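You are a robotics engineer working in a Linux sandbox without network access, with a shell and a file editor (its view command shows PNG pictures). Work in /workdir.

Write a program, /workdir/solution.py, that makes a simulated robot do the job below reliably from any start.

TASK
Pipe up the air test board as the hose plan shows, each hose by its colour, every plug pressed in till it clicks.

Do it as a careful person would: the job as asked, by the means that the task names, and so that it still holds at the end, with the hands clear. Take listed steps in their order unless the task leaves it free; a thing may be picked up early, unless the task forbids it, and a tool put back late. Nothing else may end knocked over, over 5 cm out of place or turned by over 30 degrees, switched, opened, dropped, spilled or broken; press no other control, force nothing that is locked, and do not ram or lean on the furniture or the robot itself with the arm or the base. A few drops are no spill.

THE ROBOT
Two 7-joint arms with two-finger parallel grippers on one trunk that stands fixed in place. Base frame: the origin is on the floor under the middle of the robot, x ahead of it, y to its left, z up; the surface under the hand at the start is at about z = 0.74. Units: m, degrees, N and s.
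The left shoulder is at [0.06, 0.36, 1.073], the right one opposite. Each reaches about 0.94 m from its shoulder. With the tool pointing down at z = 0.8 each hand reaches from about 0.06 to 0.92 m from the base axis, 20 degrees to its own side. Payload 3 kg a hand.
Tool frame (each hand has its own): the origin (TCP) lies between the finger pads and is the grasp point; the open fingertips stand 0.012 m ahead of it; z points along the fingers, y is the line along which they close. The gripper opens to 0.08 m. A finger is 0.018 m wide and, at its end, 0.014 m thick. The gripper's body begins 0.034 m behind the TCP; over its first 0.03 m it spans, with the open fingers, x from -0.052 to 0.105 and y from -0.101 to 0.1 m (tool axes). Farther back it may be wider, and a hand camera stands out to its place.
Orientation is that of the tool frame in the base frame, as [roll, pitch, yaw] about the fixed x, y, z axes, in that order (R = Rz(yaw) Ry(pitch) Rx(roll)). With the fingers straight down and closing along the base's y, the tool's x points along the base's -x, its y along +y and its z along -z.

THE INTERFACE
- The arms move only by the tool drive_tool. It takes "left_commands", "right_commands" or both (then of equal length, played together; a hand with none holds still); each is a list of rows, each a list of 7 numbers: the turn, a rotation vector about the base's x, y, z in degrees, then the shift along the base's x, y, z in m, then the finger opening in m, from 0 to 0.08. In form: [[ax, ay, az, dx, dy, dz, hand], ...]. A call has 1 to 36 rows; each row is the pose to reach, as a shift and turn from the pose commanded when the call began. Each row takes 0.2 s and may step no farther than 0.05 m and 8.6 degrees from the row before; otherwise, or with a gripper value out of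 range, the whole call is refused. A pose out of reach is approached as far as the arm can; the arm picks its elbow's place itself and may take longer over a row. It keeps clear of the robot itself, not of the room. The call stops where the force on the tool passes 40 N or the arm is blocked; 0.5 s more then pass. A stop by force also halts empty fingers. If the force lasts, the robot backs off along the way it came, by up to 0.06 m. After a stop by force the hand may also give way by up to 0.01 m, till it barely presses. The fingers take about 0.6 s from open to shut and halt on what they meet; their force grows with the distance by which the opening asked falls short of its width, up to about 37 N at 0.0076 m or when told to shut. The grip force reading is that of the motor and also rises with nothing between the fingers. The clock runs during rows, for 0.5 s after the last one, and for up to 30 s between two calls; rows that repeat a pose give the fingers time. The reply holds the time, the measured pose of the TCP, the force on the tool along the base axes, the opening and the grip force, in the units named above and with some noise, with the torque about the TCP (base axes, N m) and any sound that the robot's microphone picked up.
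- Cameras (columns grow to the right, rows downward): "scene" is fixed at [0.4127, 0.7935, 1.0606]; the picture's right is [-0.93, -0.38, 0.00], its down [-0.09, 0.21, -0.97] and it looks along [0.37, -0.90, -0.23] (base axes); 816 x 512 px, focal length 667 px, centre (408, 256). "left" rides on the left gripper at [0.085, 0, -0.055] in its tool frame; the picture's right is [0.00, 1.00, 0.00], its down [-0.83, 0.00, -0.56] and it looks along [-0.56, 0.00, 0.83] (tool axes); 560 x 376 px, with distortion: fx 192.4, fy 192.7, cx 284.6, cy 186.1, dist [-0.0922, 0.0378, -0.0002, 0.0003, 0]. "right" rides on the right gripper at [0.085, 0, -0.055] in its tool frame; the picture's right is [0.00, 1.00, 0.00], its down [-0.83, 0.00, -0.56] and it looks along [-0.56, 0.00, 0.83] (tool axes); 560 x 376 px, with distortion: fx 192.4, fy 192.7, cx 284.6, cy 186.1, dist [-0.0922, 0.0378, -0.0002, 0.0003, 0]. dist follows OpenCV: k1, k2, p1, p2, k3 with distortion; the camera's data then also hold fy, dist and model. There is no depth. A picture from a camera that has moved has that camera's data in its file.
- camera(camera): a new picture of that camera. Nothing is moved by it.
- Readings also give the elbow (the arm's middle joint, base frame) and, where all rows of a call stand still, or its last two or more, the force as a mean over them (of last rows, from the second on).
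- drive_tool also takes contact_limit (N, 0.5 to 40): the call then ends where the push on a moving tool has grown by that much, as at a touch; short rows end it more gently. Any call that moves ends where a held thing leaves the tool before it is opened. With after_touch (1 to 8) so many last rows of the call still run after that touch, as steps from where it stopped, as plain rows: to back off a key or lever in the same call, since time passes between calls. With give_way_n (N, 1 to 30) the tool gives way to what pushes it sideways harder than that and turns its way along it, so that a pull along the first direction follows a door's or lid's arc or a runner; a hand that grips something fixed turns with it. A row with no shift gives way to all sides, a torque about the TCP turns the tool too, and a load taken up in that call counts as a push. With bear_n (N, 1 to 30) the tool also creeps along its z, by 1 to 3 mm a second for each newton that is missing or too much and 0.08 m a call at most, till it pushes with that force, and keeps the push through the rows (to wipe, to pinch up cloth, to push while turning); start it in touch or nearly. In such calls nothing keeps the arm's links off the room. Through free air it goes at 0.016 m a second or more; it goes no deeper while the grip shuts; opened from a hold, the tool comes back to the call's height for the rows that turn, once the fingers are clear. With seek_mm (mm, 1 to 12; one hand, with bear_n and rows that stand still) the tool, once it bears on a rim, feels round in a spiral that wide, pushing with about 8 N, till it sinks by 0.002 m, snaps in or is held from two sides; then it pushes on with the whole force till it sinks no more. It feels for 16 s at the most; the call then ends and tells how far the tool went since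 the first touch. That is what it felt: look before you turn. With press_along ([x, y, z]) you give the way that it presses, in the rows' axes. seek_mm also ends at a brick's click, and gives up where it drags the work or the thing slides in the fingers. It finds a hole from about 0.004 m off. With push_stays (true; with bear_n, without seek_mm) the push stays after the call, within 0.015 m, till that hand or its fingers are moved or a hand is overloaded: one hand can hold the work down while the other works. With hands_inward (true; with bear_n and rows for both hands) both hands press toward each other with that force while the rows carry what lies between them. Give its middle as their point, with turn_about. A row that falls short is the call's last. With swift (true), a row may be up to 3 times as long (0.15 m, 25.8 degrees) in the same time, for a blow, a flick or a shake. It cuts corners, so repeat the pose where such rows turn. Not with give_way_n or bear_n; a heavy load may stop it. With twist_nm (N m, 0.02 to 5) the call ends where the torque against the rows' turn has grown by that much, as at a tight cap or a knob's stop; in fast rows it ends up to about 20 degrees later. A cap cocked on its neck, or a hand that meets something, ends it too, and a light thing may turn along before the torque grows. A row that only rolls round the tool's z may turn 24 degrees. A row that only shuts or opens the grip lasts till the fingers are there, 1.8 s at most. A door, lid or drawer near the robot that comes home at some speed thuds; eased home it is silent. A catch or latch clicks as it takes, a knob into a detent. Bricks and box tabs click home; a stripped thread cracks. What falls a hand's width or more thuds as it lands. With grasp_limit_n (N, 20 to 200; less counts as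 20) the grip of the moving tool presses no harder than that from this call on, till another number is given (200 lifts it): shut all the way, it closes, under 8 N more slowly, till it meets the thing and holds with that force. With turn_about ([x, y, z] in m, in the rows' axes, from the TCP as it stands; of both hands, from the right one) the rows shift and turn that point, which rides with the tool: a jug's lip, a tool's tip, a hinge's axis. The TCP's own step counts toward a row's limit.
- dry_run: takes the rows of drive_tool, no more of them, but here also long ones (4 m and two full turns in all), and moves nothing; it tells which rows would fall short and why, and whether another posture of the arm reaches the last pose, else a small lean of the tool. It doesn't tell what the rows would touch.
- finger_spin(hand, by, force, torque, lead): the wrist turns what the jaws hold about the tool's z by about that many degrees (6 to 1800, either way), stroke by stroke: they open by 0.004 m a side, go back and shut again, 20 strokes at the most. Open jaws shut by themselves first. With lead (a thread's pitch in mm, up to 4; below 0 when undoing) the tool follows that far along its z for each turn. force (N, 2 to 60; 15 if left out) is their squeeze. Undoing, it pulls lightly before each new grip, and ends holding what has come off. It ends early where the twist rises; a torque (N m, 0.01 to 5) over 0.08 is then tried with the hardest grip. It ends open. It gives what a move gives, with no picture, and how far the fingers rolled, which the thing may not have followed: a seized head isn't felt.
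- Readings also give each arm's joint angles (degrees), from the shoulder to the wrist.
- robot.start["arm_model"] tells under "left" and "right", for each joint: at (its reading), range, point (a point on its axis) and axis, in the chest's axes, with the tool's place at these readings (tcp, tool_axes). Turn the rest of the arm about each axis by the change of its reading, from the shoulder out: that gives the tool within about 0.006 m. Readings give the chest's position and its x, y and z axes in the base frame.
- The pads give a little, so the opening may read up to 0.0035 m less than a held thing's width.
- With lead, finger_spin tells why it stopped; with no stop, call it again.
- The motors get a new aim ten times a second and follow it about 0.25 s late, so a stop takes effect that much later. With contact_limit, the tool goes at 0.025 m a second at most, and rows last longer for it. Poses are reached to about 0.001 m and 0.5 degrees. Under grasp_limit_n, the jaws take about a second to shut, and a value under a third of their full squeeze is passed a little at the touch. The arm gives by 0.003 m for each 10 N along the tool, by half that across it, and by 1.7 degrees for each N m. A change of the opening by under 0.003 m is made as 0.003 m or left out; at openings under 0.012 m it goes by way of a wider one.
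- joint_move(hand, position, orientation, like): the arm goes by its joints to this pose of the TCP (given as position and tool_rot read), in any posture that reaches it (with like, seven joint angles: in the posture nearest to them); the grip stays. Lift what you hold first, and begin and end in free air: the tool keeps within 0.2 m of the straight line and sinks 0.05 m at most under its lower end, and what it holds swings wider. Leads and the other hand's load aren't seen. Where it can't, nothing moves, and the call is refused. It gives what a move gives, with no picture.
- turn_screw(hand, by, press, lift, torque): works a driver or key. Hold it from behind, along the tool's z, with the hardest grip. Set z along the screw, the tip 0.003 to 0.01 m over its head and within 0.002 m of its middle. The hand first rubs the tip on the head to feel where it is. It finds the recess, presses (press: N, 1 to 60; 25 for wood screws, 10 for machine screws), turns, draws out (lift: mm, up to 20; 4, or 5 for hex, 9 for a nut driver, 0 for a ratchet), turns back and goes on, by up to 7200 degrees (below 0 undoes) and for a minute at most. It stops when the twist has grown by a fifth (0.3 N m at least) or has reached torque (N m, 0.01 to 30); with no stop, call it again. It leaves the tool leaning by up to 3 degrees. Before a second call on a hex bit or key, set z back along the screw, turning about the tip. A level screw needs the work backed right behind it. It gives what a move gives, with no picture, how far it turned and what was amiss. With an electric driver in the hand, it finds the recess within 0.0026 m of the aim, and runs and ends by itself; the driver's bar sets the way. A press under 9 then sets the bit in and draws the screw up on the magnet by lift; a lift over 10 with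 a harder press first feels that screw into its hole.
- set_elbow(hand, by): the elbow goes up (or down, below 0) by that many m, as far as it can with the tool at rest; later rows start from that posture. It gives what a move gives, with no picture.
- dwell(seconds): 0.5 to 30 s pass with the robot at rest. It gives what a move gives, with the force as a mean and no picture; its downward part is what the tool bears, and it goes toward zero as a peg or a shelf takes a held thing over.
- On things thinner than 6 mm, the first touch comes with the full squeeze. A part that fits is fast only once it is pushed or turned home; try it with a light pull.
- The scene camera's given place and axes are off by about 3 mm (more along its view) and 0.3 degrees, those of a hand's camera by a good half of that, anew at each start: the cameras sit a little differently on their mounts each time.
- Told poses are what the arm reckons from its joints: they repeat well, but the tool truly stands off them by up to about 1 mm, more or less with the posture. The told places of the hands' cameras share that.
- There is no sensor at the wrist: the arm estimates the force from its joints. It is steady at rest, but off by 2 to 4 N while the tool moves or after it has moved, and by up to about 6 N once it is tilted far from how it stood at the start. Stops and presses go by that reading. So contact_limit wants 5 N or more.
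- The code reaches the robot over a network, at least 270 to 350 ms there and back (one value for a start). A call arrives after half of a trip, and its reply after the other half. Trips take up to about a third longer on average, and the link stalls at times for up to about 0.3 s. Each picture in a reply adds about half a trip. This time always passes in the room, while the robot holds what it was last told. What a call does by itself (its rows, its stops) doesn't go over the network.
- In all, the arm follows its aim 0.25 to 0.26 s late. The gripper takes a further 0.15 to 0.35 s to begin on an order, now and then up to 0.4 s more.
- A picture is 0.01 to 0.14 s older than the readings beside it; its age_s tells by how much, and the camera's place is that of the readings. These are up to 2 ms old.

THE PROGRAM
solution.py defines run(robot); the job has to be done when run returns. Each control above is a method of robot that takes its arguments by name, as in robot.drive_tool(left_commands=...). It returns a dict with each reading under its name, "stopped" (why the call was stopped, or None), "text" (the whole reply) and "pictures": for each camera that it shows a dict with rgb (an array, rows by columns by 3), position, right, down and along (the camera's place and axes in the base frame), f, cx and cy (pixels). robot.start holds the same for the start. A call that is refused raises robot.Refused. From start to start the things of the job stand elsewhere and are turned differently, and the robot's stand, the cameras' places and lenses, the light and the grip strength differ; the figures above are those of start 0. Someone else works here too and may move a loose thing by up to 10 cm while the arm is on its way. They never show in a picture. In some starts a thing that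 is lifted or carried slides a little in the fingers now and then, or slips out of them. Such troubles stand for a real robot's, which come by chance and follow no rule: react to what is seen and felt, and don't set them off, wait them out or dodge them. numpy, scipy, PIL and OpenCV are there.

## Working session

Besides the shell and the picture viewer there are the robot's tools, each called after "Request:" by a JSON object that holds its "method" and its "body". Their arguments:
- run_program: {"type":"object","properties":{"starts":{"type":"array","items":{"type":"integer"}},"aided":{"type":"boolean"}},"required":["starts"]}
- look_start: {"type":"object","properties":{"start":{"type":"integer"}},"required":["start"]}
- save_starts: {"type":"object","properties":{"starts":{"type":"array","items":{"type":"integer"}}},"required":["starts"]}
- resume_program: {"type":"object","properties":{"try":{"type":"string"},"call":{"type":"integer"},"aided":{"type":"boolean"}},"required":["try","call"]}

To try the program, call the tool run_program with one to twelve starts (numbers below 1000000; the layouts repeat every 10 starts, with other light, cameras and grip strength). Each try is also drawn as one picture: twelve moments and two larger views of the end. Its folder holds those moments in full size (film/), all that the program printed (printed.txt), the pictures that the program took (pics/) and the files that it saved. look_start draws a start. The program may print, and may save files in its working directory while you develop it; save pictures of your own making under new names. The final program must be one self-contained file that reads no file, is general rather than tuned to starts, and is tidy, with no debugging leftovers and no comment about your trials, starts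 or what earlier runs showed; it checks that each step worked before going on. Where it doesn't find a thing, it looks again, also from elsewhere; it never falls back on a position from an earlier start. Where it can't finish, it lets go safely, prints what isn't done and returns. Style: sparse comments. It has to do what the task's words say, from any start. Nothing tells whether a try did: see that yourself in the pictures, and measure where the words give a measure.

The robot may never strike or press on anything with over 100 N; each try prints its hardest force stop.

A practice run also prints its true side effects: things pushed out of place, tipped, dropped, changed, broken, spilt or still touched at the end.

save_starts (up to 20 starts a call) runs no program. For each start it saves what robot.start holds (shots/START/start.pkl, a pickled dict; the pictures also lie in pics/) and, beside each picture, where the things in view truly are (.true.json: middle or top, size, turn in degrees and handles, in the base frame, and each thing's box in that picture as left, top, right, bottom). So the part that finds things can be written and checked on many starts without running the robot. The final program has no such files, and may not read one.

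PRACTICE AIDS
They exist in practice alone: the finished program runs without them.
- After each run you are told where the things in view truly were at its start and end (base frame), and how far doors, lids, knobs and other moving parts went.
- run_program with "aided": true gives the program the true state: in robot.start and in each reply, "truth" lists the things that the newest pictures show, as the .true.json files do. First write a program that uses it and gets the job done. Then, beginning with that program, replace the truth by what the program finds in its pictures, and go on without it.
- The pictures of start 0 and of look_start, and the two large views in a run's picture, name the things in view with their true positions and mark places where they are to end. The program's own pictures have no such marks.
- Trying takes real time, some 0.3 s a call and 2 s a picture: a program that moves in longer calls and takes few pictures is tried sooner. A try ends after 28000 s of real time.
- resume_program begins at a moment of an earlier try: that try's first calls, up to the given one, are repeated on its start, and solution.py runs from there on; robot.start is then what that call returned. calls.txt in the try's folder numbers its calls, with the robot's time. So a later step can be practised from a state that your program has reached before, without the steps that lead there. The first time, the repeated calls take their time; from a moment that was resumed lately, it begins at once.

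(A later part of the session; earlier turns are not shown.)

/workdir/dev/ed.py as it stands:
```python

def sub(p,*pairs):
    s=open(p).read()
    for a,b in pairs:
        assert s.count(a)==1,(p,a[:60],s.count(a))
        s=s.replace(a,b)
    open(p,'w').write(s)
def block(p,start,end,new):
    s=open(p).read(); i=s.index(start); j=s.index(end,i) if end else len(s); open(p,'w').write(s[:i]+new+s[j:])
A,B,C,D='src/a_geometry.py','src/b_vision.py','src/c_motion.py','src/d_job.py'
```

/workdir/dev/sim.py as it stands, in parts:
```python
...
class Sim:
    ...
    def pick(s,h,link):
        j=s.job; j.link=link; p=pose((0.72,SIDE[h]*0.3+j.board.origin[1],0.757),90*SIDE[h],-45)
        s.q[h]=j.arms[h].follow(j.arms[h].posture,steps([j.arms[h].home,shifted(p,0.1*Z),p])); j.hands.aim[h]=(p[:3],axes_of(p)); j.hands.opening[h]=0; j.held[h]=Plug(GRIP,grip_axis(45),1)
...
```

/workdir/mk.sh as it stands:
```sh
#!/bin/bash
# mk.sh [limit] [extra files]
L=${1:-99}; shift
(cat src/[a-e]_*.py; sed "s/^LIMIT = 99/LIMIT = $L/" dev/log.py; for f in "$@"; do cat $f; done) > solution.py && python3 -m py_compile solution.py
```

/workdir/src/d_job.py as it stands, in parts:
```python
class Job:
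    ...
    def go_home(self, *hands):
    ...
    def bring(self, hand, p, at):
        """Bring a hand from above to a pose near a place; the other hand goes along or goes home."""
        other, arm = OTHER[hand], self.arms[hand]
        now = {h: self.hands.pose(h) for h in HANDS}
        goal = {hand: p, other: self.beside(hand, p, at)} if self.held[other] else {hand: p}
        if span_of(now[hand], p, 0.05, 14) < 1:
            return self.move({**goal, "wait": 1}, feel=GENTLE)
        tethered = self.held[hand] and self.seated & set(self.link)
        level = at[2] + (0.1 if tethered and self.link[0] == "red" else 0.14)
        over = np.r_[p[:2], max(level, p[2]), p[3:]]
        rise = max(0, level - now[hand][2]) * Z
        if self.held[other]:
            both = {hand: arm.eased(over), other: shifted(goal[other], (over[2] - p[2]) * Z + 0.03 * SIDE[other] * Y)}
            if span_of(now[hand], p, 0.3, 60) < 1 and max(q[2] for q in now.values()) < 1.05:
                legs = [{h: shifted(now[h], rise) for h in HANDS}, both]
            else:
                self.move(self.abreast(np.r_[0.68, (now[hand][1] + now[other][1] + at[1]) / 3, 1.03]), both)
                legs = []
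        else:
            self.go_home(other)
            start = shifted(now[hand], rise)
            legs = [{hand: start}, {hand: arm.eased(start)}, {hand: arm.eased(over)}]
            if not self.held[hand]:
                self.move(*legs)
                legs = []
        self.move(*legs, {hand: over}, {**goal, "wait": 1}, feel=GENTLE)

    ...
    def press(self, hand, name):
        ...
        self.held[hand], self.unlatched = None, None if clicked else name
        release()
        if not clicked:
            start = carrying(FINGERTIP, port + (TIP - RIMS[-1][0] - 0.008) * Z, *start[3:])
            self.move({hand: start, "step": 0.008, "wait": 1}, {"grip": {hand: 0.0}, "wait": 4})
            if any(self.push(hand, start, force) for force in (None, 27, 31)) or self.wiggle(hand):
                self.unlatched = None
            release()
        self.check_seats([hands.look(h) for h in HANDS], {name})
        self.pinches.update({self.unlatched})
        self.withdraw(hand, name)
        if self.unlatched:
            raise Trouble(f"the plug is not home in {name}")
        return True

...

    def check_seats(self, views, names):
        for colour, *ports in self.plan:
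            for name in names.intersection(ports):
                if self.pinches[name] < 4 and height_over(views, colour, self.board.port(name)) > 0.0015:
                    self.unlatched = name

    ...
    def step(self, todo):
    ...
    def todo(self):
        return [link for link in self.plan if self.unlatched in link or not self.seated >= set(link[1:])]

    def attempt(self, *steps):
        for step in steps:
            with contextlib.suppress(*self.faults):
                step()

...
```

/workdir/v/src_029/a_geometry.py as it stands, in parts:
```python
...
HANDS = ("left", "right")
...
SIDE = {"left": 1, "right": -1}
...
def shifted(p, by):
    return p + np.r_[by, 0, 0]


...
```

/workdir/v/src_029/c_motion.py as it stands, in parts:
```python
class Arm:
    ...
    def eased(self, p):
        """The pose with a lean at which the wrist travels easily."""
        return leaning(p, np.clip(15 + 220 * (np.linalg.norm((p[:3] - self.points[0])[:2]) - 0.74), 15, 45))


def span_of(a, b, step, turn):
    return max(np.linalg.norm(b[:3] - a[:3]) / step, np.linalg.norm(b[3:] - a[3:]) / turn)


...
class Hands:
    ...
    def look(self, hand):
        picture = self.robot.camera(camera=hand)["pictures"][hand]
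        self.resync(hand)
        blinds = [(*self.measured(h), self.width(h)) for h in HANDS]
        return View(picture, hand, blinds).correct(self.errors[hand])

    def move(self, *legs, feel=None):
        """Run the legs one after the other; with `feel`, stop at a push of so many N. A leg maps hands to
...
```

```bash
cd /workdir && cat > dev/hs.py <<'E'
import sys,glob,re,collections
d=collections.defaultdict(list)
for b in sys.argv[1:]:
  for r in sorted(glob.glob(f'runs/{b}_*')):
    port=None; ins=False
    for l in open(r+'/log.txt'):
        m=re.match(r"press \['(\w+)', '(.*)'\]",l)
        if m: port=m[2]; ins=False
        if l.startswith('inspect'): ins=True
        if l.startswith('  height') and not ins: d[port].append(float(l.split()[1]))
for k,v in d.items(): print(f'{k:12s}',len(v),' '.join(f'{x:.1f}' for x in sorted(v)[:2]),'...',' '.join(f'{x:.1f}' for x in sorted(v)[-8:]))
E
python3 dev/hs.py 026 029; sed -n '/^def height_over/,/^def /p' src/b_vision.py; grep -c "height" runs/02[0-5]*/log.txt | head -30
```

```text
SLIDE OUT    26 -1.3 -1.3 ... -0.8 -0.7 -0.7 -0.7 -0.6 -0.5 -0.4 -0.2
3 A          26 -1.0 -0.8 ... -0.2 -0.1 -0.1 -0.1 -0.0 0.2 0.4 0.6
SLIDE BACK   28 -2.1 -1.5 ... -0.5 -0.5 0.0 0.0 0.0 2.2 5.6 6.2
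3 B          25 -1.4 -1.1 ... -0.3 -0.2 -0.1 -0.1 -0.0 0.0 0.1 0.3
GATE OUT     24 -0.9 -0.7 ... -0.3 -0.3 -0.2 -0.1 -0.1 -0.1 0.1 0.3
1 A          24 -1.0 -0.9 ... -0.0 -0.0 -0.0 0.1 0.1 0.2 0.2 0.3
PUSHER OUT   23 -1.2 -0.8 ... -0.3 -0.2 -0.2 -0.2 -0.2 -0.2 -0.0 0.0
2 A          23 -1.2 -0.7 ... -0.2 -0.1 -0.1 0.0 0.0 0.0 0.0 0.5
PUSHER BACK  22 -1.2 -0.6 ... 0.0 -0.0 0.0 0.0 -0.0 0.1 0.2 0.3
2 B          22 -1.3 -1.0 ... -0.2 -0.2 -0.2 -0.2 -0.1 -0.1 0.1 0.2
GATE BACK    22 -2.0 -1.7 ... -0.8 -0.8 -0.7 -0.5 -0.5 -0.4 -0.4 0.0
1 B          22 -0.7 -0.6 ... 0.0 0.0 0.1 0.1 0.1 0.2 0.3 0.4
AIR          24 -1.1 -1.0 ... -0.1 0.2 0.4 0.4 0.8 1.2 1.2 1.9
P            23 -0.9 -0.8 ... -0.2 -0.2 -0.2 -0.2 -0.1 0.0 0.1 3.7
def height_over(views, colour, port):
    """How far a plug stands over its seat in this port; 0 if it can't be seen.

    The search goes by its upper edges, since a pinched hose may look like the barrel's lower end."""
    heights, seat = np.arange(-8, 29) * 0.25 * MM, port + SEAT * Z
    match = np.zeros(len(heights))
    for view in views:
        points, normals = outline(view, seat, -Z)
        if len(points):
            uv = view.project(points + heights[:, None, None] * Z)
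            inside, outside = (pixels(view.purity(colour), uv + way * normals).clip(0.15, 0.8) for way in (-1.3, 0.9))
            match += (inside - outside).clip(0) @ (points[:, 2] > seat[2] + 0.011)
    upright = firmness(np.eye(3), (0.0005, 0.0005, 0.002)), firmness(np.eye(3), (0.01, 0.01, 0.01))
    fit = fit_plug(views, colour, Plug(seat + heights[match.argmax()] * Z, -Z, 0), *upright, 0.0015)
    return (fit.at - seat)[2] if fit.score > 0.25 else 0


def centred(view, colour, plug, side):
runs/020_start10/log.txt:0
runs/020_start11/log.txt:0
runs/020_start13/log.txt:0
runs/020_start15/log.txt:0
runs/020_start16/log.txt:0
runs/020_start17/log.txt:0
runs/020_start18/log.txt:0
runs/020_start19/log.txt:0
runs/021_start23/log.txt:0
runs/021_start26/log.txt:0
runs/021_start27/log.txt:0
runs/021_start28/log.txt:0
runs/023_start33/log.txt:0
runs/023_start34/log.txt:0
runs/023_start37/log.txt:0
runs/023_start39/log.txt:0
runs/024_start37/log.txt:0
runs/025_start37/log.txt:2
```

```bash
cd /workdir && python3 - <<'E'
exec(open('dev/ed.py').read())
sub(D,('''        if self.held[other]:
            both = {hand: arm.eased(over), other: shifted(goal[other], (over[2] - p[2]) * Z + 0.03 * SIDE[other] * Y)}
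            if span_of(now[hand], p, 0.3, 60) < 1 and max(q[2] for q in now.values()) < 1.05:
''','''        if self.held[other]:
            aside = shifted(goal[other], 0.03 * SIDE[other] * Y)
            both = {hand: arm.eased(over), other: shifted(aside, (over[2] - p[2]) * Z)}
            if not self.held[hand]:
                self.move({other: aside}, {hand: both[hand]})
                legs = []
            elif span_of(now[hand], p, 0.3, 60) < 1 and max(q[2] for q in now.values()) < 1.05:
'''),('''        self.check_seats([hands.look(h) for h in HANDS], {name})
''','''        self.check_seats([hands.look(h) for h in HANDS], {name}, 0.0025 if self.link[0] == "red" else 0.0015)
'''),('def check_seats(self, views, names):','def check_seats(self, views, names, most=0.0015):'),
('self.board.port(name)) > 0.0015:','self.board.port(name)) > most:'))
E
cat dev/sim2.py; cat dev/sim.py | head -80
```

```text
import sys; sys.argv=sys.argv[:2]; __name__='x'
exec(open('dev/sim.py').read())
for k in map(int,sys.argv[1].split(',')):
    h=HANDS[k%2]; s=Sim(k); j=s.job; print('layout',k,h); send=s.send
    def snag(rows,limits):
        if limits.get('contact_limit')==10: send(rows[:2],limits); raise Trouble('snag')
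        return send(rows,limits)
    j.hands.send=snag
    for link in j.plan:
        s.pick(h,link)
        try:
            while link in j.todo(): j.step(j.todo())
        except Trouble as t: print('   TROUBLE',link,t); j.seated|=set(link[1:]); j.held.update(left=None,right=None); j.go_home(*HANDS)
    print(' hoists')
    for link in j.plan:
        for name in link[1:]:
            j.link=link; j.seated=set(PORTS)-set(link[1:])|{name}; j.held.update(left=None,right=None)
            j.hands.width=lambda h:0.0125
            try:
                j.unplug(name); hand=[x for x in HANDS if j.held[x]][0]; j.hoist(hand); j.held[hand]=None; j.go_home(*HANDS)
            except Trouble as t: print('   TROUBLE',name,t)
    print(' redo')
    j.hands.send=send
    for link in j.plan:
        j.link=link; j.seated=set(PORTS)-{link[1]}; j.held.update(left=None,right=None); s.spots=[]
        try:
            while link in j.todo(): j.step(j.todo())
        except Trouble as t: print('   TROUBLE',link,t); j.held.update(left=None,right=None); j.go_home(*HANDS)
        print('  ',*s.spots,end='')
    print()
exec(open('dev/w.py').read())
def NEED(a, b): return 1000 * (np.linalg.norm(a[0] - 0.0435 * a[1] - b[0] + 0.0435 * b[1]) + 0.046)
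class Sim:
    def __init__(s,k,verbose=False):
        s.job,_=job_of(k); j=s.job; H=j.hands; s.q={h:H.arms[h].posture for h in HANDS}; s.v=verbose; s.t=0
        for h in HANDS: H.aim[h]=(H.arms[h].home[:3],axes_of(H.arms[h].home))
        H.measured=lambda h:H.aim[h]; H.width=lambda h:max(H.opening[h],0.0125); H.force=lambda h:np.zeros(3); H.send=s.send
        H.look=lambda h:type('V',(),{'at':H.aim[h][0]+0.1})
        def unwind(h): s.q[h]=H.arms[h].posture
        H.unwind=unwind; H.check_path=lambda r:None
        j.measure=lambda *a:True; j.inspect=lambda:0; j.check_seats=lambda *a:0; j.depth=lambda *a:0.01
        def push(h,p,*a): j.move({h:shifted(p,-0.0045*Z)}); return True
        j.push=push
        globals()['hanging_plugs']=lambda v,c,at,r:[Plug(at,-Z,1)]; globals()['fit_plug']=lambda v,c,p,*a:p
        j.plan=[('blue','GATE OUT','1 A'),('blue','PUSHER OUT','2 A'),('blue','SLIDE OUT','3 A'),('yellow','GATE BACK','1 B'),('yellow','PUSHER BACK','2 B'),('yellow','SLIDE BACK','3 B'),('red','AIR','P')]
        import os; order=os.environ.get('ORD','SO SB GO PO PB GB A').split(); j.plan.sort(key=lambda l:order.index(''.join(w[0] for w in l[1].split())))
        be=j.beside; s.spots=[]
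        def beside(h,w,at):
            p=be(h,w,at); s.spots.append((j.link[1][:1]+j.link[1][-1:],*np.round(j.board.local(p[:3])-j.board.local(at))[:2].astype(int).tolist(),round(w[3]),round(w[4]))) if 0 else 0; return p
        en=j.enter; j.enter=lambda h,n,y,*a:(s.spots.append(f"{n.replace(' ','')[:1]+n.split()[-1][0]}:{h[0]}{y-j.board.yaw:.0f}/{grip_angle(j.held[h]):.0f}/r{j.room(carrying(j.held[h].at,j.board.port(n)+SEAT*Z,y,grip_angle(j.held[h]))):.0f}"),en(h,n,y,*a))[1]
        j.beside=beside
        mv=H.move
        if verbose: j.move=lambda *legs,**k:[mv(l,**k) for l in legs if len(set(l)-{'wait'})]
    def send(s,rows,limits):
        j=s.job; H=j.hands; now={h:(H.pose(h),H.opening[h]) for h in HANDS}; g=r=999; need=0; bad=set()
        if limits: s.t+=max(sum(np.linalg.norm(b[h][0][:3]-a[h][0][:3]) for a,b in zip([now]+rows,rows)) for h in rows[0])/0.025-0.2*len(rows)
        for row in rows:
            now.update(row); g=min(g,hands_gap(*now.values()))
            r=min([r]+[j.room(p,round(max(o,0.013),3),j.seated-set(j.link[1:])) for p,o in row.values()])
            ends=[(now[h][0][:3]+axes_of(now[h][0])@x.at,axes_of(now[h][0])@x.axis) for h,x in j.held.items() if x]
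            if ends: ends+=[(j.board.port(k)+SEAT*Z,-Z) for k in j.link[1:] if k in j.seated]
            if len(ends)==2: need=max(need,NEED(*ends))
            for h,(p,o) in row.items():
                q=H.arms[h].follow(s.q[h],[p,p])
                if q is None: bad.add(h)
                else: s.q[h]=q
        for h,(p,o) in rows[-1].items(): H.aim[h]=(p[:3],axes_of(p)); H.opening[h]=o
        s.t+=0.2*len(rows)+0.9
        import inspect; fn=[f.function for f in inspect.stack()[2:5] if f.function not in ('<module>',)]
        lim=180 if j.link[0]=='red' else 275
        if s.v or g<10 or r<1 or need>lim or bad: print('   ',j.link[1],'<'.join(fn),f'gap{g:.0f} room{r:.0f} need{need:.0f}',*bad, *([now[h][0] for h in rows[0]] if s.v else []))
        return []
    def pick(s,h,link):
        j=s.job; j.link=link; p=pose((0.72,SIDE[h]*0.3+j.board.origin[1],0.757),90*SIDE[h],-45)
        s.q[h]=j.arms[h].follow(j.arms[h].posture,steps([j.arms[h].home,shifted(p,0.1*Z),p])); j.hands.aim[h]=(p[:3],axes_of(p)); j.hands.opening[h]=0; j.held[h]=Plug(GRIP,grip_axis(45),1)
if __name__=='__main__':
  for k in map(int,sys.argv[1].split(',')):
    for h in HANDS[k%2:][:1]:
        s=Sim(k); j=s.job; print('layout',k,h); piv=[]
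        P=j.pivot; j.pivot=lambda hand:(piv.append(j.link[1]),P(hand))
        for link in j.plan[int(sys.argv[2]) if sys.argv[2:] else 0:]:
            s.pick(h,link)
            try:
                while link in j.todo(): j.step(j.todo())
            except Trouble as t: print('   TROUBLE',link,t); j.seated|=set(link[1:]); j.held.update(left=None,right=None); j.go_home(*HANDS)
        print('  ',round(s.t),*s.spots)
```

```bash
cd /workdir && cat > dev/sim5.py <<'E'
import sys; sys.argv=sys.argv[:2]; __name__='x'
exec(open('dev/sim.py').read())
for k in map(int,sys.argv[1].split(',')):
    h=HANDS[k%2]; s=Sim(k); j=s.job; print('layout',k,h); seen=set()
    j.hands.width=lambda h:0.0125
    def cs(v,names,*a):
        for n in names-seen: j.unlatched=n; seen.add(n)
    j.check_seats=cs
    for link in j.plan:
        s.pick(h,link)
        for _ in range(12):
            if link not in j.todo(): break
            try: j.step(j.todo())
            except Trouble as t:
                if 'not home' not in str(t): print('   TROUBLE',link,t)
                j.attempt(j.back_off)
        else: print('  STUCK',link); j.seated|=set(link[1:]); j.unlatched=None; j.held.update(left=None,right=None); j.go_home(*HANDS)
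E
./mk.sh; (time python3 dev/sim5.py 0,3,7) 2>&1 | cut -c1-150 | awk '!s[$0]++' | head -90
```

```text
layout 0 left
    GATE BACK bring<unplug<step gap325 room33 need0 right
    GATE BACK unplug<step gap362 room13 need0 right
    GATE BACK close<unplug<step gap363 room14 need0 right
    GATE BACK unplug<step gap344 room17 need230 right
    GATE BACK bring<insert<step gap348 room32 need228 right
    GATE BACK sweep<enter<<lambda> gap54 room4 need245 right
    GATE BACK enter<<lambda><insert gap71 room19 need224 right
    GATE BACK push<press<insert gap79 room14 need224 right
    GATE BACK release<press<insert gap79 room13 need0 right
    GATE BACK withdraw<press<insert gap78 room28 need0 right
    GATE BACK go_home<step gap134 room93 need0 right
layout 3 right
    GATE BACK unplug<step gap361 room13 need0 right
    GATE BACK close<unplug<step gap362 room14 need0 right
    GATE BACK bring<insert<step gap347 room32 need228 right
layout 7 right
    PUSHER BACK go_home<step gap130 room122 need0 left

real	2m2.210s
user	1m53.880s
sys	0m8.009s
```

```bash
cd /workdir && cat src/b_vision.py
```

```text
class View:
    """A picture with its camera; `blinds` are the places, axes and openings of the hands in it."""

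    def __init__(self, picture, hand=None, blinds=()):
        self.hand, self.blinds = hand, blinds
        rgb = picture["rgb"].astype(np.float32)
        cast = np.median(rgb[::4, ::4] / (rgb[::4, ::4].mean(2, keepdims=True) + 1), (0, 1))
        self.rgb = rgb / np.clip(cast / cast.mean(), 0.85, 1.15)
        self.grey, self.value = self.rgb.mean(2), self.rgb.max(2)
        self.focal = np.array([picture["f"], picture.get("fy", picture["f"])])
        self.centre = np.array([picture["cx"], picture["cy"]])
        self.dist = np.array(picture.get("dist", np.zeros(5)), float)
        u, _, v = np.linalg.svd(np.array([picture[k] for k in ("right", "down", "along")], float))
        self.at, self.axes = self.told = np.array(picture["position"], float), u @ v
        self.tints = {}

    def correct(self, error, sway=np.zeros(6)):
        at, axes = self.told
        self.at = at + axes.T @ error[:3] + sway[:3]
        self.axes = turned(error[3:]) @ axes @ turned(sway[3:])
        return self

    def project(self, points):
        c = (points - self.at) @ self.axes.T
        depth = np.maximum(c[..., 2], 0.01)
        x, y = c[..., 0] / depth, c[..., 1] / depth
        k1, k2, p1, p2, k3 = self.dist
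        r2 = np.minimum(x * x + y * y, 4.0)
        k = 1 + r2 * (k1 + r2 * (k2 + r2 * k3))
        u = x * k + 2 * p1 * x * y + p2 * (r2 + 2 * x * x)
        v = y * k + 2 * p2 * x * y + p1 * (r2 + 2 * y * y)
        return np.where(c[..., 2:] > 0.01, np.stack([u, v], -1) * self.focal + self.centre, -99.0)

    def sample(self, image, points):
        return pixels(image, self.project(points))

    def sees(self, points):
        """Whether points lie in the picture and clear of the hands."""
        uv = self.project(points)
        seen = np.all((uv > 3) & (uv < np.array(self.grey.shape[::-1]) - 4), -1)
        for at, axes, opening in self.blinds:
            eye, ends = (self.at - at) @ axes, (points - at) @ axes
            for box in hand_boxes(opening)[:5] * MM:
                cuts = (box.reshape(3, 2) + [-0.0013, 0.0013] - eye[:, None]) / (ends - eye + 1e-9)[..., None]
                seen &= cuts.min(-1).max(-1).clip(0) > cuts.max(-1).min(-1).clip(None, 1)
        return seen

    def tint(self, colour):
        """How much of that colour each pixel holds: 0 for all greys."""
        if colour not in self.tints:
            r, g, b = np.moveaxis(self.rgb, 2, 0)
            if colour == "blue":
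                tint = np.minimum(b - r, np.minimum(2.8 * (g - r), 2.6 * (b - g)))
            elif colour == "yellow":
                tint = np.minimum(r, g) - b
            else:
                tint = r - np.maximum(g, b) - 2 * np.maximum(g - b - 0.1 * r, 0)
            self.tints[colour] = tint
        return self.tints[colour]

    def purity(self, colour):
        """About 1 on a hose or plug of that colour, whatever the light."""
        return self.tint(colour) / (0.62 * self.value + 8)


def pixels(image, uv):
    flat = uv.reshape(-1, uv.shape[-2], 2).astype(np.float32)
    return cv2.remap(image, flat, None, cv2.INTER_LINEAR).reshape(uv.shape[:-1])


def hand_boxes(opening):
    """The hand as boxes in mm along the tool's axes: fingers, body, cable box, wrist."""
    g = opening / 2 / MM
    return np.array([
        (-9, 9, g, g + 14.5, -9, 12), (-9, 9, -g - 14.5, -g, -9, 12),
        (-10, 10, g + 4, g + 26, -34, -14), (-10, 10, -g - 26, -g - 4, -34, -14),
        (-22, 22, -101, 100, -60, -34), (-31, 31, -101, 100, -100, -60),
        (-52, -22, -18, 18, -90, -44), (-45, 45, -45, 45, -260, -100),
    ])


def spot_board(views):
    """Rough place of the board, from the pattern of its dark port mouths."""
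    xs, ys = np.arange(0.42, 1.04, MM), np.arange(-0.5, 0.5, MM)
    plane = grid(Z * (TABLE + PORT_HEIGHT), X, Y, xs, ys)
    rim = [(round(5 * np.cos(a)), round(5 * np.sin(a))) for a in np.arange(12) * np.pi / 6]
    dark = np.zeros(plane.shape[:2], np.float32)
    for view in views:
        level = cv2.GaussianBlur(np.log(view.sample(view.value, plane) + 20), (0, 0), 1.0)
        hole = np.min([np.roll(level, step, (0, 1)) for step in rim], 0) - level
        dark = np.maximum(dark, cv2.dilate(hole.clip(0, 0.3), np.ones((5, 5))))
    best = (-1, None)
    for yaw in range(-25, 26):
        steps = np.round(np.array(list(PORTS.values())) @ turned(Z * np.radians(yaw))[:2, :2].T).astype(int)
        total = sum(dark[110 + u:400 + u, 240 + v:760 + v] for u, v in steps)
        total = cv2.GaussianBlur(total, (0, 0), 1.5)
        i, j = np.unravel_index(total.argmax(), total.shape)
        if total[i, j] > best[0]:
            best = total[i, j], Board(xs[110 + i], ys[240 + j], TABLE + PORT_HEIGHT, yaw)
    return best[1]


def find_mouth(view, at, reach):
    """The pixel of the open port mouth near `at`, or None."""
    sight = view.at - at
    if not view.sees(at) or sight[2] < 0.33 * np.linalg.norm(sight) or np.linalg.norm(sight) > 0.33:
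        return None
    step, half = 0.25 * MM, 22
    radius = np.hypot(*np.mgrid[-half:half + 1, -half:half + 1]) * step
    pattern = np.clip((radius - 0.0031) / 0.0008 + 0.5, 0, 1).astype(np.float32)
    n = round(reach / step)
    span = np.arange(-n - half, n + half + 1) * step
    patch = view.sample(view.grey, grid(at, X, Y, span, span))
    match = cv2.matchTemplate(patch, pattern, cv2.TM_CCOEFF_NORMED, mask=np.float32(radius < 0.0056))
    match = np.nan_to_num(match, posinf=0, neginf=0)
    i, j = np.unravel_index(match.argmax(), match.shape)
    if match[i, j] < 0.82 or min(i, j) == 0 or max(i, j) == 2 * n:
        return None
    di, dj = [(a - c) / (2 * (a + c - 2 * b) - 1e-9) for a, b, c in (match[i - 1:i + 2, j], match[i, j - 1:j + 2])]
    return view.project(at + np.array([i + di - n, j + dj - n, 0]) * step)


def find_mouths(view, board, names, reach):
    found = {name: find_mouth(view, board.port(name), reach) for name in names}
    return {name: uv for name, uv in found.items() if uv is not None}


def adjust(views, board, errors, reach):
    """Fit the board's place and the two cameras' mounting errors to the port mouths seen."""
    seen = [find_mouths(view.correct(errors[view.hand]), board, PORTS, reach) for view in views]
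    spread = np.r_[0.05, 0.05, 0.002, 0.1, ([0.0015] * 3 + [0.003] * 3) * 2, ([0.0004] * 3 + [0.001] * 3) * len(views)]
    first = np.r_[board.origin, np.radians(board.yaw), np.zeros(len(spread) - 4)]
    first[2] = TABLE + PORT_HEIGHT

    def unpack(x):
        x = first + x * spread
        return Board(*x[:3], np.degrees(x[3])), dict(zip(HANDS, x[4:16].reshape(2, 6))), x[16:].reshape(-1, 6)

    def misfit(x):
        guess, mounts, sways = unpack(x)
        rows = [x]
        for view, mouths, sway in zip(views, seen, sways):
            if mouths:
                view.correct(mounts[view.hand], sway)
                off = view.project(np.array([guess.port(n) for n in mouths])) - list(mouths.values())
                rows.append(np.arcsinh(off.ravel() / 0.15))
        return np.concatenate(rows)

    fit = least_squares(misfit, np.zeros(len(spread)), max_nfev=25)
    good = np.sum(np.abs(fit.fun[len(spread):]).reshape(-1, 2).max(1) < 2)
    board, errors, _ = unpack(fit.x)
    for view in views:
        view.correct(errors[view.hand])
    return board, errors, good


def anchor(view, board, names, near):
    """Shift the camera so that the port mouths round a place fall where the picture has them."""
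    rows, wants = [np.eye(3) / 0.0008], [np.zeros(3)]
    for name, uv in find_mouths(view, board, names, 0.003).items():
        at = board.port(name)
        weight = 1 / (0.2 + 3 * np.linalg.norm(at - near))
        rows.append((view.project(at - np.eye(3) * 1e-5) - view.project(at)).T / 1e-5 * weight)
        wants.append((uv - view.project(at)) * weight)
    view.at = view.at + np.linalg.lstsq(np.vstack(rows), np.concatenate(wants), rcond=None)[0]
    return view


def spot_sign(views, board):
    """Place of the hose plan, from the pattern of its white port circles."""
    spots = []
    for view in views:
        level = np.log(view.rgb.min(2) + 10)
        spots.append((cv2.GaussianBlur(level, (0, 0), 1.6) - cv2.GaussianBlur(level, (0, 0), 3.5)).clip(-0.1, 0.1))

    def search(at, yaw, reach, step, turns):
        span = np.arange(-reach, reach + step / 2, step)
        feet = grid(at, X, Y, span[np.abs(span) < 0.15], span)
        for turn in turns:
            sign = Sign(0, 0, yaw + turn)
            total = sum(view.sample(spot, feet + sign.port(n)) for view, spot in zip(views, spots) for n in PORTS)
            yield total.max(), Sign(*feet[np.unravel_index(total.argmax(), total.shape)][:2], sign.yaw)

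    rough = sorted(search(board.at(290, 0) * [1, 1, 0], 0, 0.3, 0.004, range(-36, 37, 2)), key=lambda f: -f[0])
    fine = (found for _, sign in rough[:4]
            for found in search(sign.origin * [1, 1, 0], sign.yaw, 0.006, MM, np.arange(-2, 2.1, 0.5)))
    return max(fine, key=lambda f: f[0])[1]


def read_plan(views, sign):
    """The drawn lines as (colour, first port, second port), in the order of work."""
    lines = []
    for ends in itertools.combinations(PORTS, 2):
        a, b = sign.port(ends[0]), sign.port(ends[1])
        way, length = unit(b - a), np.linalg.norm(b - a)
        across = np.cross(way, sign.axes[:, 2])
        strip = grid(a, way, across, np.arange(0.01, length - 0.01, 0.002), np.arange(-2, 3) * MM)
        for colour in COLOURS:
            drawn = np.max([view.sample(view.purity(colour), strip).max(1) for view in views], 0)
            lines.append((np.mean(drawn > 0.2), colour, *sorted(ends, key=PORTS.get, reverse=True)))
    plan = []
    for share, colour, first, second in sorted(lines, reverse=True):
        if share > 0.6 and not any(first in link or second in link for link in plan):
            plan.append((colour, first, second))
    return sorted(plan, key=lambda link: list(PORTS).index(link[1]))


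def outline(view, at, axis):
    """Points round the barrel's silhouette, with their outward normals in the picture."""
    across = unit(np.cross(axis, view.at - at))
    angles = np.linspace(0, 2 * np.pi, 48, endpoint=False)[:, None]
    ring = np.cos(angles) * across + np.sin(angles) * np.cross(across, axis)
    points = np.concatenate([at + along * axis + radius * ring for along, radius in RIMS])
    hull = cv2.convexHull(view.project(points).astype(np.float32), returnPoints=False).ravel()
    points = points[np.r_[hull, hull[0]]]
    edges = np.diff(view.project(points), axis=0)
    lengths = np.linalg.norm(edges, axis=1) + 1e-9
    run = np.r_[0, np.cumsum(lengths)]
    stops = (np.arange(72) + 0.5) / 72 * run[-1]
    normals = (edges[:, ::-1] * [1, -1] / lengths[:, None])[np.searchsorted(run, stops) - 1]
    points = np.stack([np.interp(stops, run, column) for column in points.T], 1)
    sides = np.abs((points - at) @ across) > 0.003
    points, normals = points[sides], normals[sides]
    front = unit(np.cross(across, axis) + np.linspace(-0.3, 0.3, 5)[:, None] * across)
    for way, rims in BANDS:
        normal = way * unit(view.project(at + MM * axis) - view.project(at))
        edge = max((at + along * axis + radius * front for along, radius in rims),
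                   key=lambda arc: view.project(arc[2]) @ normal)
        points, normals = np.r_[points, edge], np.r_[normals, [normal] * len(edge)]
    seen = view.sees(points)
    return points[seen], normals[seen]


def find_edges(view, colour, uv, normals, reach):
    """How far along each normal the colour ends, and how sharply."""
    steps = np.arange(-reach - 1, reach + 1.01, 0.25)
    profile = pixels(view.tint(colour), uv[:, None] + steps[:, None] * normals[:, None]).clip(0)
    drop, steps = profile[:, :-8] - profile[:, 8:], steps[4:-4]
    peak = (drop * np.exp(-0.3 * (steps / reach) ** 2)).argmax(1)
    top = drop[np.arange(len(uv)), peak]
    near = np.abs(steps - steps[peak][:, None]) < 1.3
    share = near * (drop - 0.6 * top[:, None]).clip(0) + 1e-9
    return (share * steps).sum(1) / share.sum(1), top / (np.percentile(profile.max(1), 70) + 10)


def fit_plug(views, colour, plug, firm_at, firm_axis, reach=0.004):
    """Fit the barrel's outline to the pictures; the `firm` matrices weigh moves from the guess."""
    at, axis, score = plug.at, plug.axis, 0.0
    for share in (1, 1, 0.6, 0.4, 0.25, 0.15, 0.1, 0.1):
        # Unknowns: shift, turn, and how many pixels the blur eats off the outline.
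        prior = np.zeros((8, 7))
        prior[:3, :3], prior[3:6, 3:6] = firm_at, firm_axis @ np.cross(np.eye(3), axis).T
        prior[6, 3:6], prior[7, 6] = 100 * axis, 20
        rows, wants = [prior], [firm_at @ (plug.at - at), firm_axis @ (plug.axis - axis), [0, 20 * 0.24]]
        scores = []
        for view in views:
            points, normals = outline(view, at, axis)
            if len(points) < 8:
                continue
            uv = view.project(points)
            span = max(2.0, share * reach * view.focal[0] / np.linalg.norm(view.at - at))
            off, sharp = find_edges(view, colour, uv, normals, span)
            slope = np.stack([((view.project(points + e * 1e-5) - uv) * normals).sum(1) / 1e-5 for e in np.eye(3)], 1)
            weight = np.clip((sharp - 0.15) / 0.25, 0, 1) / np.hypot(1, (off + 0.24) / (0.25 * span)) / 0.4
            rows.append(np.c_[slope, np.cross(points - at, slope), -np.ones(len(off))] * weight[:, None])
            wants.append(off * weight)
            core = at + np.linspace(-0.013, 0.006, 9)[:, None] * axis
            shown = view.sees(core)
            filled = np.mean(view.sample(view.purity(colour), core)[shown] > 0.45) if shown.any() else 1
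            scores.append(filled * np.mean((sharp > 0.2) & (np.abs(off + 0.24) < 0.7)))
        step = np.linalg.lstsq(np.vstack(rows), np.concatenate(wants), rcond=None)[0]
        at, axis, score = at + step[:3], turned(step[3:6]) @ axis, np.mean(scores or [0])
    return Plug(at, axis, score)


def height_over(views, colour, port):
    """How far a plug stands over its seat in this port; 0 if it can't be seen.

    The search goes by its upper edges, since a pinched hose may look like the barrel's lower end."""
    heights, seat = np.arange(-8, 29) * 0.25 * MM, port + SEAT * Z
    match = np.zeros(len(heights))
    for view in views:
        points, normals = outline(view, seat, -Z)
        if len(points):
            uv = view.project(points + heights[:, None, None] * Z)
            inside, outside = (pixels(view.purity(colour), uv + way * normals).clip(0.15, 0.8) for way in (-1.3, 0.9))
            match += (inside - outside).clip(0) @ (points[:, 2] > seat[2] + 0.011)
    upright = firmness(np.eye(3), (0.0005, 0.0005, 0.002)), firmness(np.eye(3), (0.01, 0.01, 0.01))
    fit = fit_plug(views, colour, Plug(seat + heights[match.argmax()] * Z, -Z, 0), *upright, 0.0015)
    return (fit.at - seat)[2] if fit.score > 0.25 else 0


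def centred(view, colour, plug, side):
    """The plug shifted along `side` to the middle of its barrel in the picture."""
    span = np.linspace(-0.012, 0.012, 97)
    barrel = grid(plug.at, plug.axis, side, np.arange(-14, 8) * MM, span)
    cover = view.sample(view.purity(colour), barrel).clip(0.3, 0.6) - 0.3
    return plug._replace(at=plug.at + np.median(cover @ span / (cover.sum(1) + 1e-6)).clip(-0.002, 0.002) * side)


def firmness(axes, spreads):
    return np.array(axes) / np.array(spreads)[:, None]


def barrels(view, colour, plane, least=5.0):
    """Barrel-like blobs on a plane of 1 mm cells: (place, way of the tip, half width in mm)."""
    mask = np.float32(view.sample(view.purity(colour), plane) > 0.5)
    depth = cv2.distanceTransform(np.uint8(mask), cv2.DIST_L2, 5)
    bulk = cv2.GaussianBlur(depth, (0, 0), 2.5)
    peaks = np.argwhere((bulk == cv2.dilate(bulk, np.ones((9, 9)))) & (depth >= least) & (depth < 13))
    along, aside = np.mgrid[-36:28, -13:14].reshape(2, -1).astype(float)
    wide = np.abs(aside)
    zones = (((along > -14) & (along < 14) & (wide < 6), 1.0), ((np.abs(along) < 12) & (wide > 9), -0.5),
             ((along > 18) & (wide < 6), -0.5), ((along < -25) & (wide < 4), 0.6))
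    pattern = sum(zone * weight / zone.sum() for zone, weight in zones)
    angles = np.radians(np.arange(0, 360, 6))[:, None]
    rows, columns = along * np.cos(angles) - aside * np.sin(angles), along * np.sin(angles) + aside * np.cos(angles)
    found = []
    for i, j in peaks:
        scale = np.clip(depth[i, j] / 7.3, 0.75, 1.35)
        k = (pixels(mask, np.stack([j + columns * scale, i + rows * scale], -1)) @ pattern).argmax()
        way = np.cos(angles[k]) * (plane[1, 0] - plane[0, 0]) + np.sin(angles[k]) * (plane[0, 1] - plane[0, 0])
        found.append((plane[i, j] + 4 * way * scale, unit(way), depth[i, j]))
    return found


def distinct(plugs):
    kept = []
    for plug in sorted(plugs, key=lambda p: -p.score):
        if all(np.linalg.norm(plug.at - other.at) > 0.012 for other in kept):
            kept.append(plug)
    return kept


def table_plane(around, reach, height):
    span = np.arange(-reach, reach, MM)
    return grid(np.r_[around[:2], TABLE + height], X, Y, span, span)


def lying_plugs(view, colour, around, reach):
    level = firmness(np.eye(3), (0.02, 0.02, 0.0008)), firmness(np.eye(3), (0.5, 0.5, 0.02))
    guesses = barrels(view, colour, table_plane(around, reach, 0.007))
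    fits = [fit_plug([view], colour, Plug(at, way, 0), *level) for at, way, _ in guesses]
    return distinct(plug for plug in fits if plug.score > 0.7)


def hanging_plugs(view, colour, around, reach):
    span, sight = np.arange(-reach, reach, MM), unit((around - view.at) * [1, 1, 0])
    loose = firmness(np.eye(3), (0.03, 0.03, 0.03)), firmness(np.eye(3), (0.15, 0.15, 0.15))
    fits = []
    for at, way, width in barrels(view, colour, grid(around, np.cross(sight, Z), Z, span, span), 4.5):
        at, ways = view.at + (at - view.at) * 7.3 / width, (-Z, way if way[2] < 0.3 else -way)
        for way, toward in itertools.product(ways, (0, 0.7, -0.7)):
            fit = fit_plug([view], colour, Plug(at, unit(way + toward * sight), 0), *loose)
            fits.append(fit._replace(score=fit.score - 0.1 * (1 + fit.axis[2])))
            if fits[-1].score > 0.9:
                break
    return distinct(plug for plug in fits if plug.score > 0.6 and np.linalg.norm(plug.at - around) < 1.3 * reach)


def uncovered(view, colour, plug):
    """The share of a lying hose that shows, from this plug on, before something covers it."""
    plane = table_plane(plug.at - 0.08 * plug.axis, 0.12, 0.003)
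    mask = view.sample(view.purity(colour), plane) > 0.4
    labels = cv2.connectedComponents(np.uint8(mask))[1]
    root = mask & (np.linalg.norm(plane - (plug.at - 0.036 * plug.axis), axis=2) < 0.008)
    return min(1, np.isin(labels, labels[root]).sum() / (6000 * HANG[colour]))
```

```bash
cd /workdir && ls runs/029_start66 | grep -v pkl; sed -n '176,184p' runs/029_start63/calls.txt | cut -c1-260; ls runs/029_start66/pics | tail -12; cat runs/029_start66/pics/$(ls runs/029_start66/pics | grep json | tail -1) | head -c 900; ls runs/029_start66/film; cat dev/hi.py; cat dev/w.py
```

```text
calls.txt
film
film.png
log.txt
pics
printed.txt
solution.py
176 504.3 s drive_tool
177 506.6 s drive_tool
178 509.3 s drive_tool
179 509.6 s camera
180 510.1 s camera
181 516.6 s drive_tool
182 526.3 s drive_tool
183 528.0 s drive_tool
184 529.1 s drive_tool
484_left.json
484_left.png
485_right.json
485_right.png
490_left.json
490_left.png
491_right.json
491_right.png
493_left.json
493_left.png
494_right.json
494_right.png
{"position": [0.7081, -0.2539, 0.9956], "right": [-0.938, 0.3466, -0.0014], "down": [0.2034, 0.5538, 0.8075], "along": [0.2807, 0.7571, -0.5899], "f": 192.4, "cx": 284.6, "cy": 186.1, "fy": 192.7, "dist": [-0.0922, 0.0378, -0.0002, 0.0003, 0], "model": "radial", "age_s": 0.051}00_0s.png
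01_42s.png
02_91s.png
03_154s.png
04_229s.png
05_324s.png
06_405s.png
07_557s.png
08_768s.png
09_952s.png
10_1115s.png
11_1260s.png
exec(open('dev/w.py').read())
DBG=len(sys.argv)>2
import re
def col(n): return 'red' if n in('AIR','P') else 'blue' if n[-1] in 'AT' else 'yellow'
for d in sorted(sum((glob.glob(f'runs/{p}*') for p in sys.argv[1].split(',')),[])):
    L=open(d+'/log.txt').read().split('\n'); out=[]
    for i,l in enumerate(L):
        if l.startswith('  height') and 'look' in L[i-1] and 'look' not in L[i-3]:
            name=re.findall(r"'([^']*)'",next(x for x in L[i::-1] if x.startswith(('press','inspect'))))
            if not name: continue
            name=name[1]; n=int(L[i-1].split()[0][1:]); Ds=[load(f'{d}/v{k:04d}.pkl') for k in (n-1,n)]
            out.append(f"{name[0]+name.split()[-1][0]}{1000*height_over([as_view(D['view']) for D in Ds],col(name),Board(*Ds[0]['board']).port(name)):+.1f}")
    if out: print(d[5:],'press',*out)
    Ds=[load(f) for f in sorted(glob.glob(d+'/v*.pkl'))[-4:]]
    if Ds[0]['step']!='inspect': continue
    vs=[as_view(D['view']) for D in Ds]; b=Board(*Ds[0]['board'])
    print(d[5:],'last ',*[f"{n[0]+n.split()[-1][0]}{height_over(vs,col(n),b.port(n))*1000:+.1f}" for n in PORTS])
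import sys,pickle,time,glob,json
exec(''.join(open(f).read() for f in sorted(glob.glob('src/[a-e]_*.py'))))
np.set_printoptions(precision=2,suppress=True,linewidth=170)
def load(f): return pickle.load(open(f,'rb'))
def as_view(d):
    v=View.__new__(View); vars(v).update(d); v.rgb=np.float32(v.rgb); v.grey=v.rgb.mean(2); v.value=v.rgb.max(2); v.tints={}
    if 'blinds' not in d: v.blinds=[(*d['tool'],d['opening'])]
    return v
def survey(k):
    D=load(f'runs/011_start{k}/look.pkl'); return [as_view(d) for d in D['views']],D
def img(view,sc=1): return cv2.resize(view.rgb.clip(0,255).astype(np.uint8),None,fx=sc,fy=sc,interpolation=cv2.INTER_CUBIC)
def dots(im,view,pts,sc=1,col=(0,255,0),r=1.5):
    for u in (view.project(np.array(pts).reshape(-1,3))+0.5)*sc-0.5: cv2.circle(im,tuple(int(round(x*16)) for x in u),int(r*16),col,-1,cv2.LINE_AA,4)
    return im
def draw(view,plugs,sc=1,im=None):
    im=img(view,sc) if im is None else im
    for p in plugs:
        pts,n=outline(view,p.at,p.axis)
        if len(pts): dots(im,view,pts,sc,r=0.5)
        u=(view.project(tip_of(p))+0.5)*sc-0.5; cv2.circle(im,tuple(int(round(x)) for x in u),2,(255,0,255),-1); cv2.putText(im,'%.2f'%p.score,tuple(int(x) for x in u),0,0.4,(255,255,255))
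    return im
def tile(ims,cols,out='v/a.png'):
    H=max(i.shape[0] for i in ims);W=max(i.shape[1] for i in ims); rows=(len(ims)+cols-1)//cols
    o=np.zeros((H*rows,W*cols,3),np.uint8)
    for k,i in enumerate(ims): o[k//cols*H:k//cols*H+i.shape[0],k%cols*W:k%cols*W+i.shape[1]]=i
    cv2.imwrite(out,o[...,::-1])
def fitted(k):
    vs,D=survey(k); b,E=load('v/boards.pkl')[k]
    return [v.correct(E[v.hand]) for v in vs],Board(*b['origin'],b['yaw']),E

class Fake:
    Refused=KeyError
    def __init__(s,k): s.start=load(f'shots/{k}/start.pkl')
def job_of(k):
    j=Job(Fake(k)); vs,j.board,j.hands.errors=fitted(k); j.sign=Sign(*load('v/signs.pkl')[k]); return j,vs
```

```bash
cd /workdir && ./mk.sh && awk 'length>120' src/*.py | wc -l && rm -rf v/src_039 && cp -r src v/src_039
```

```text
0
```

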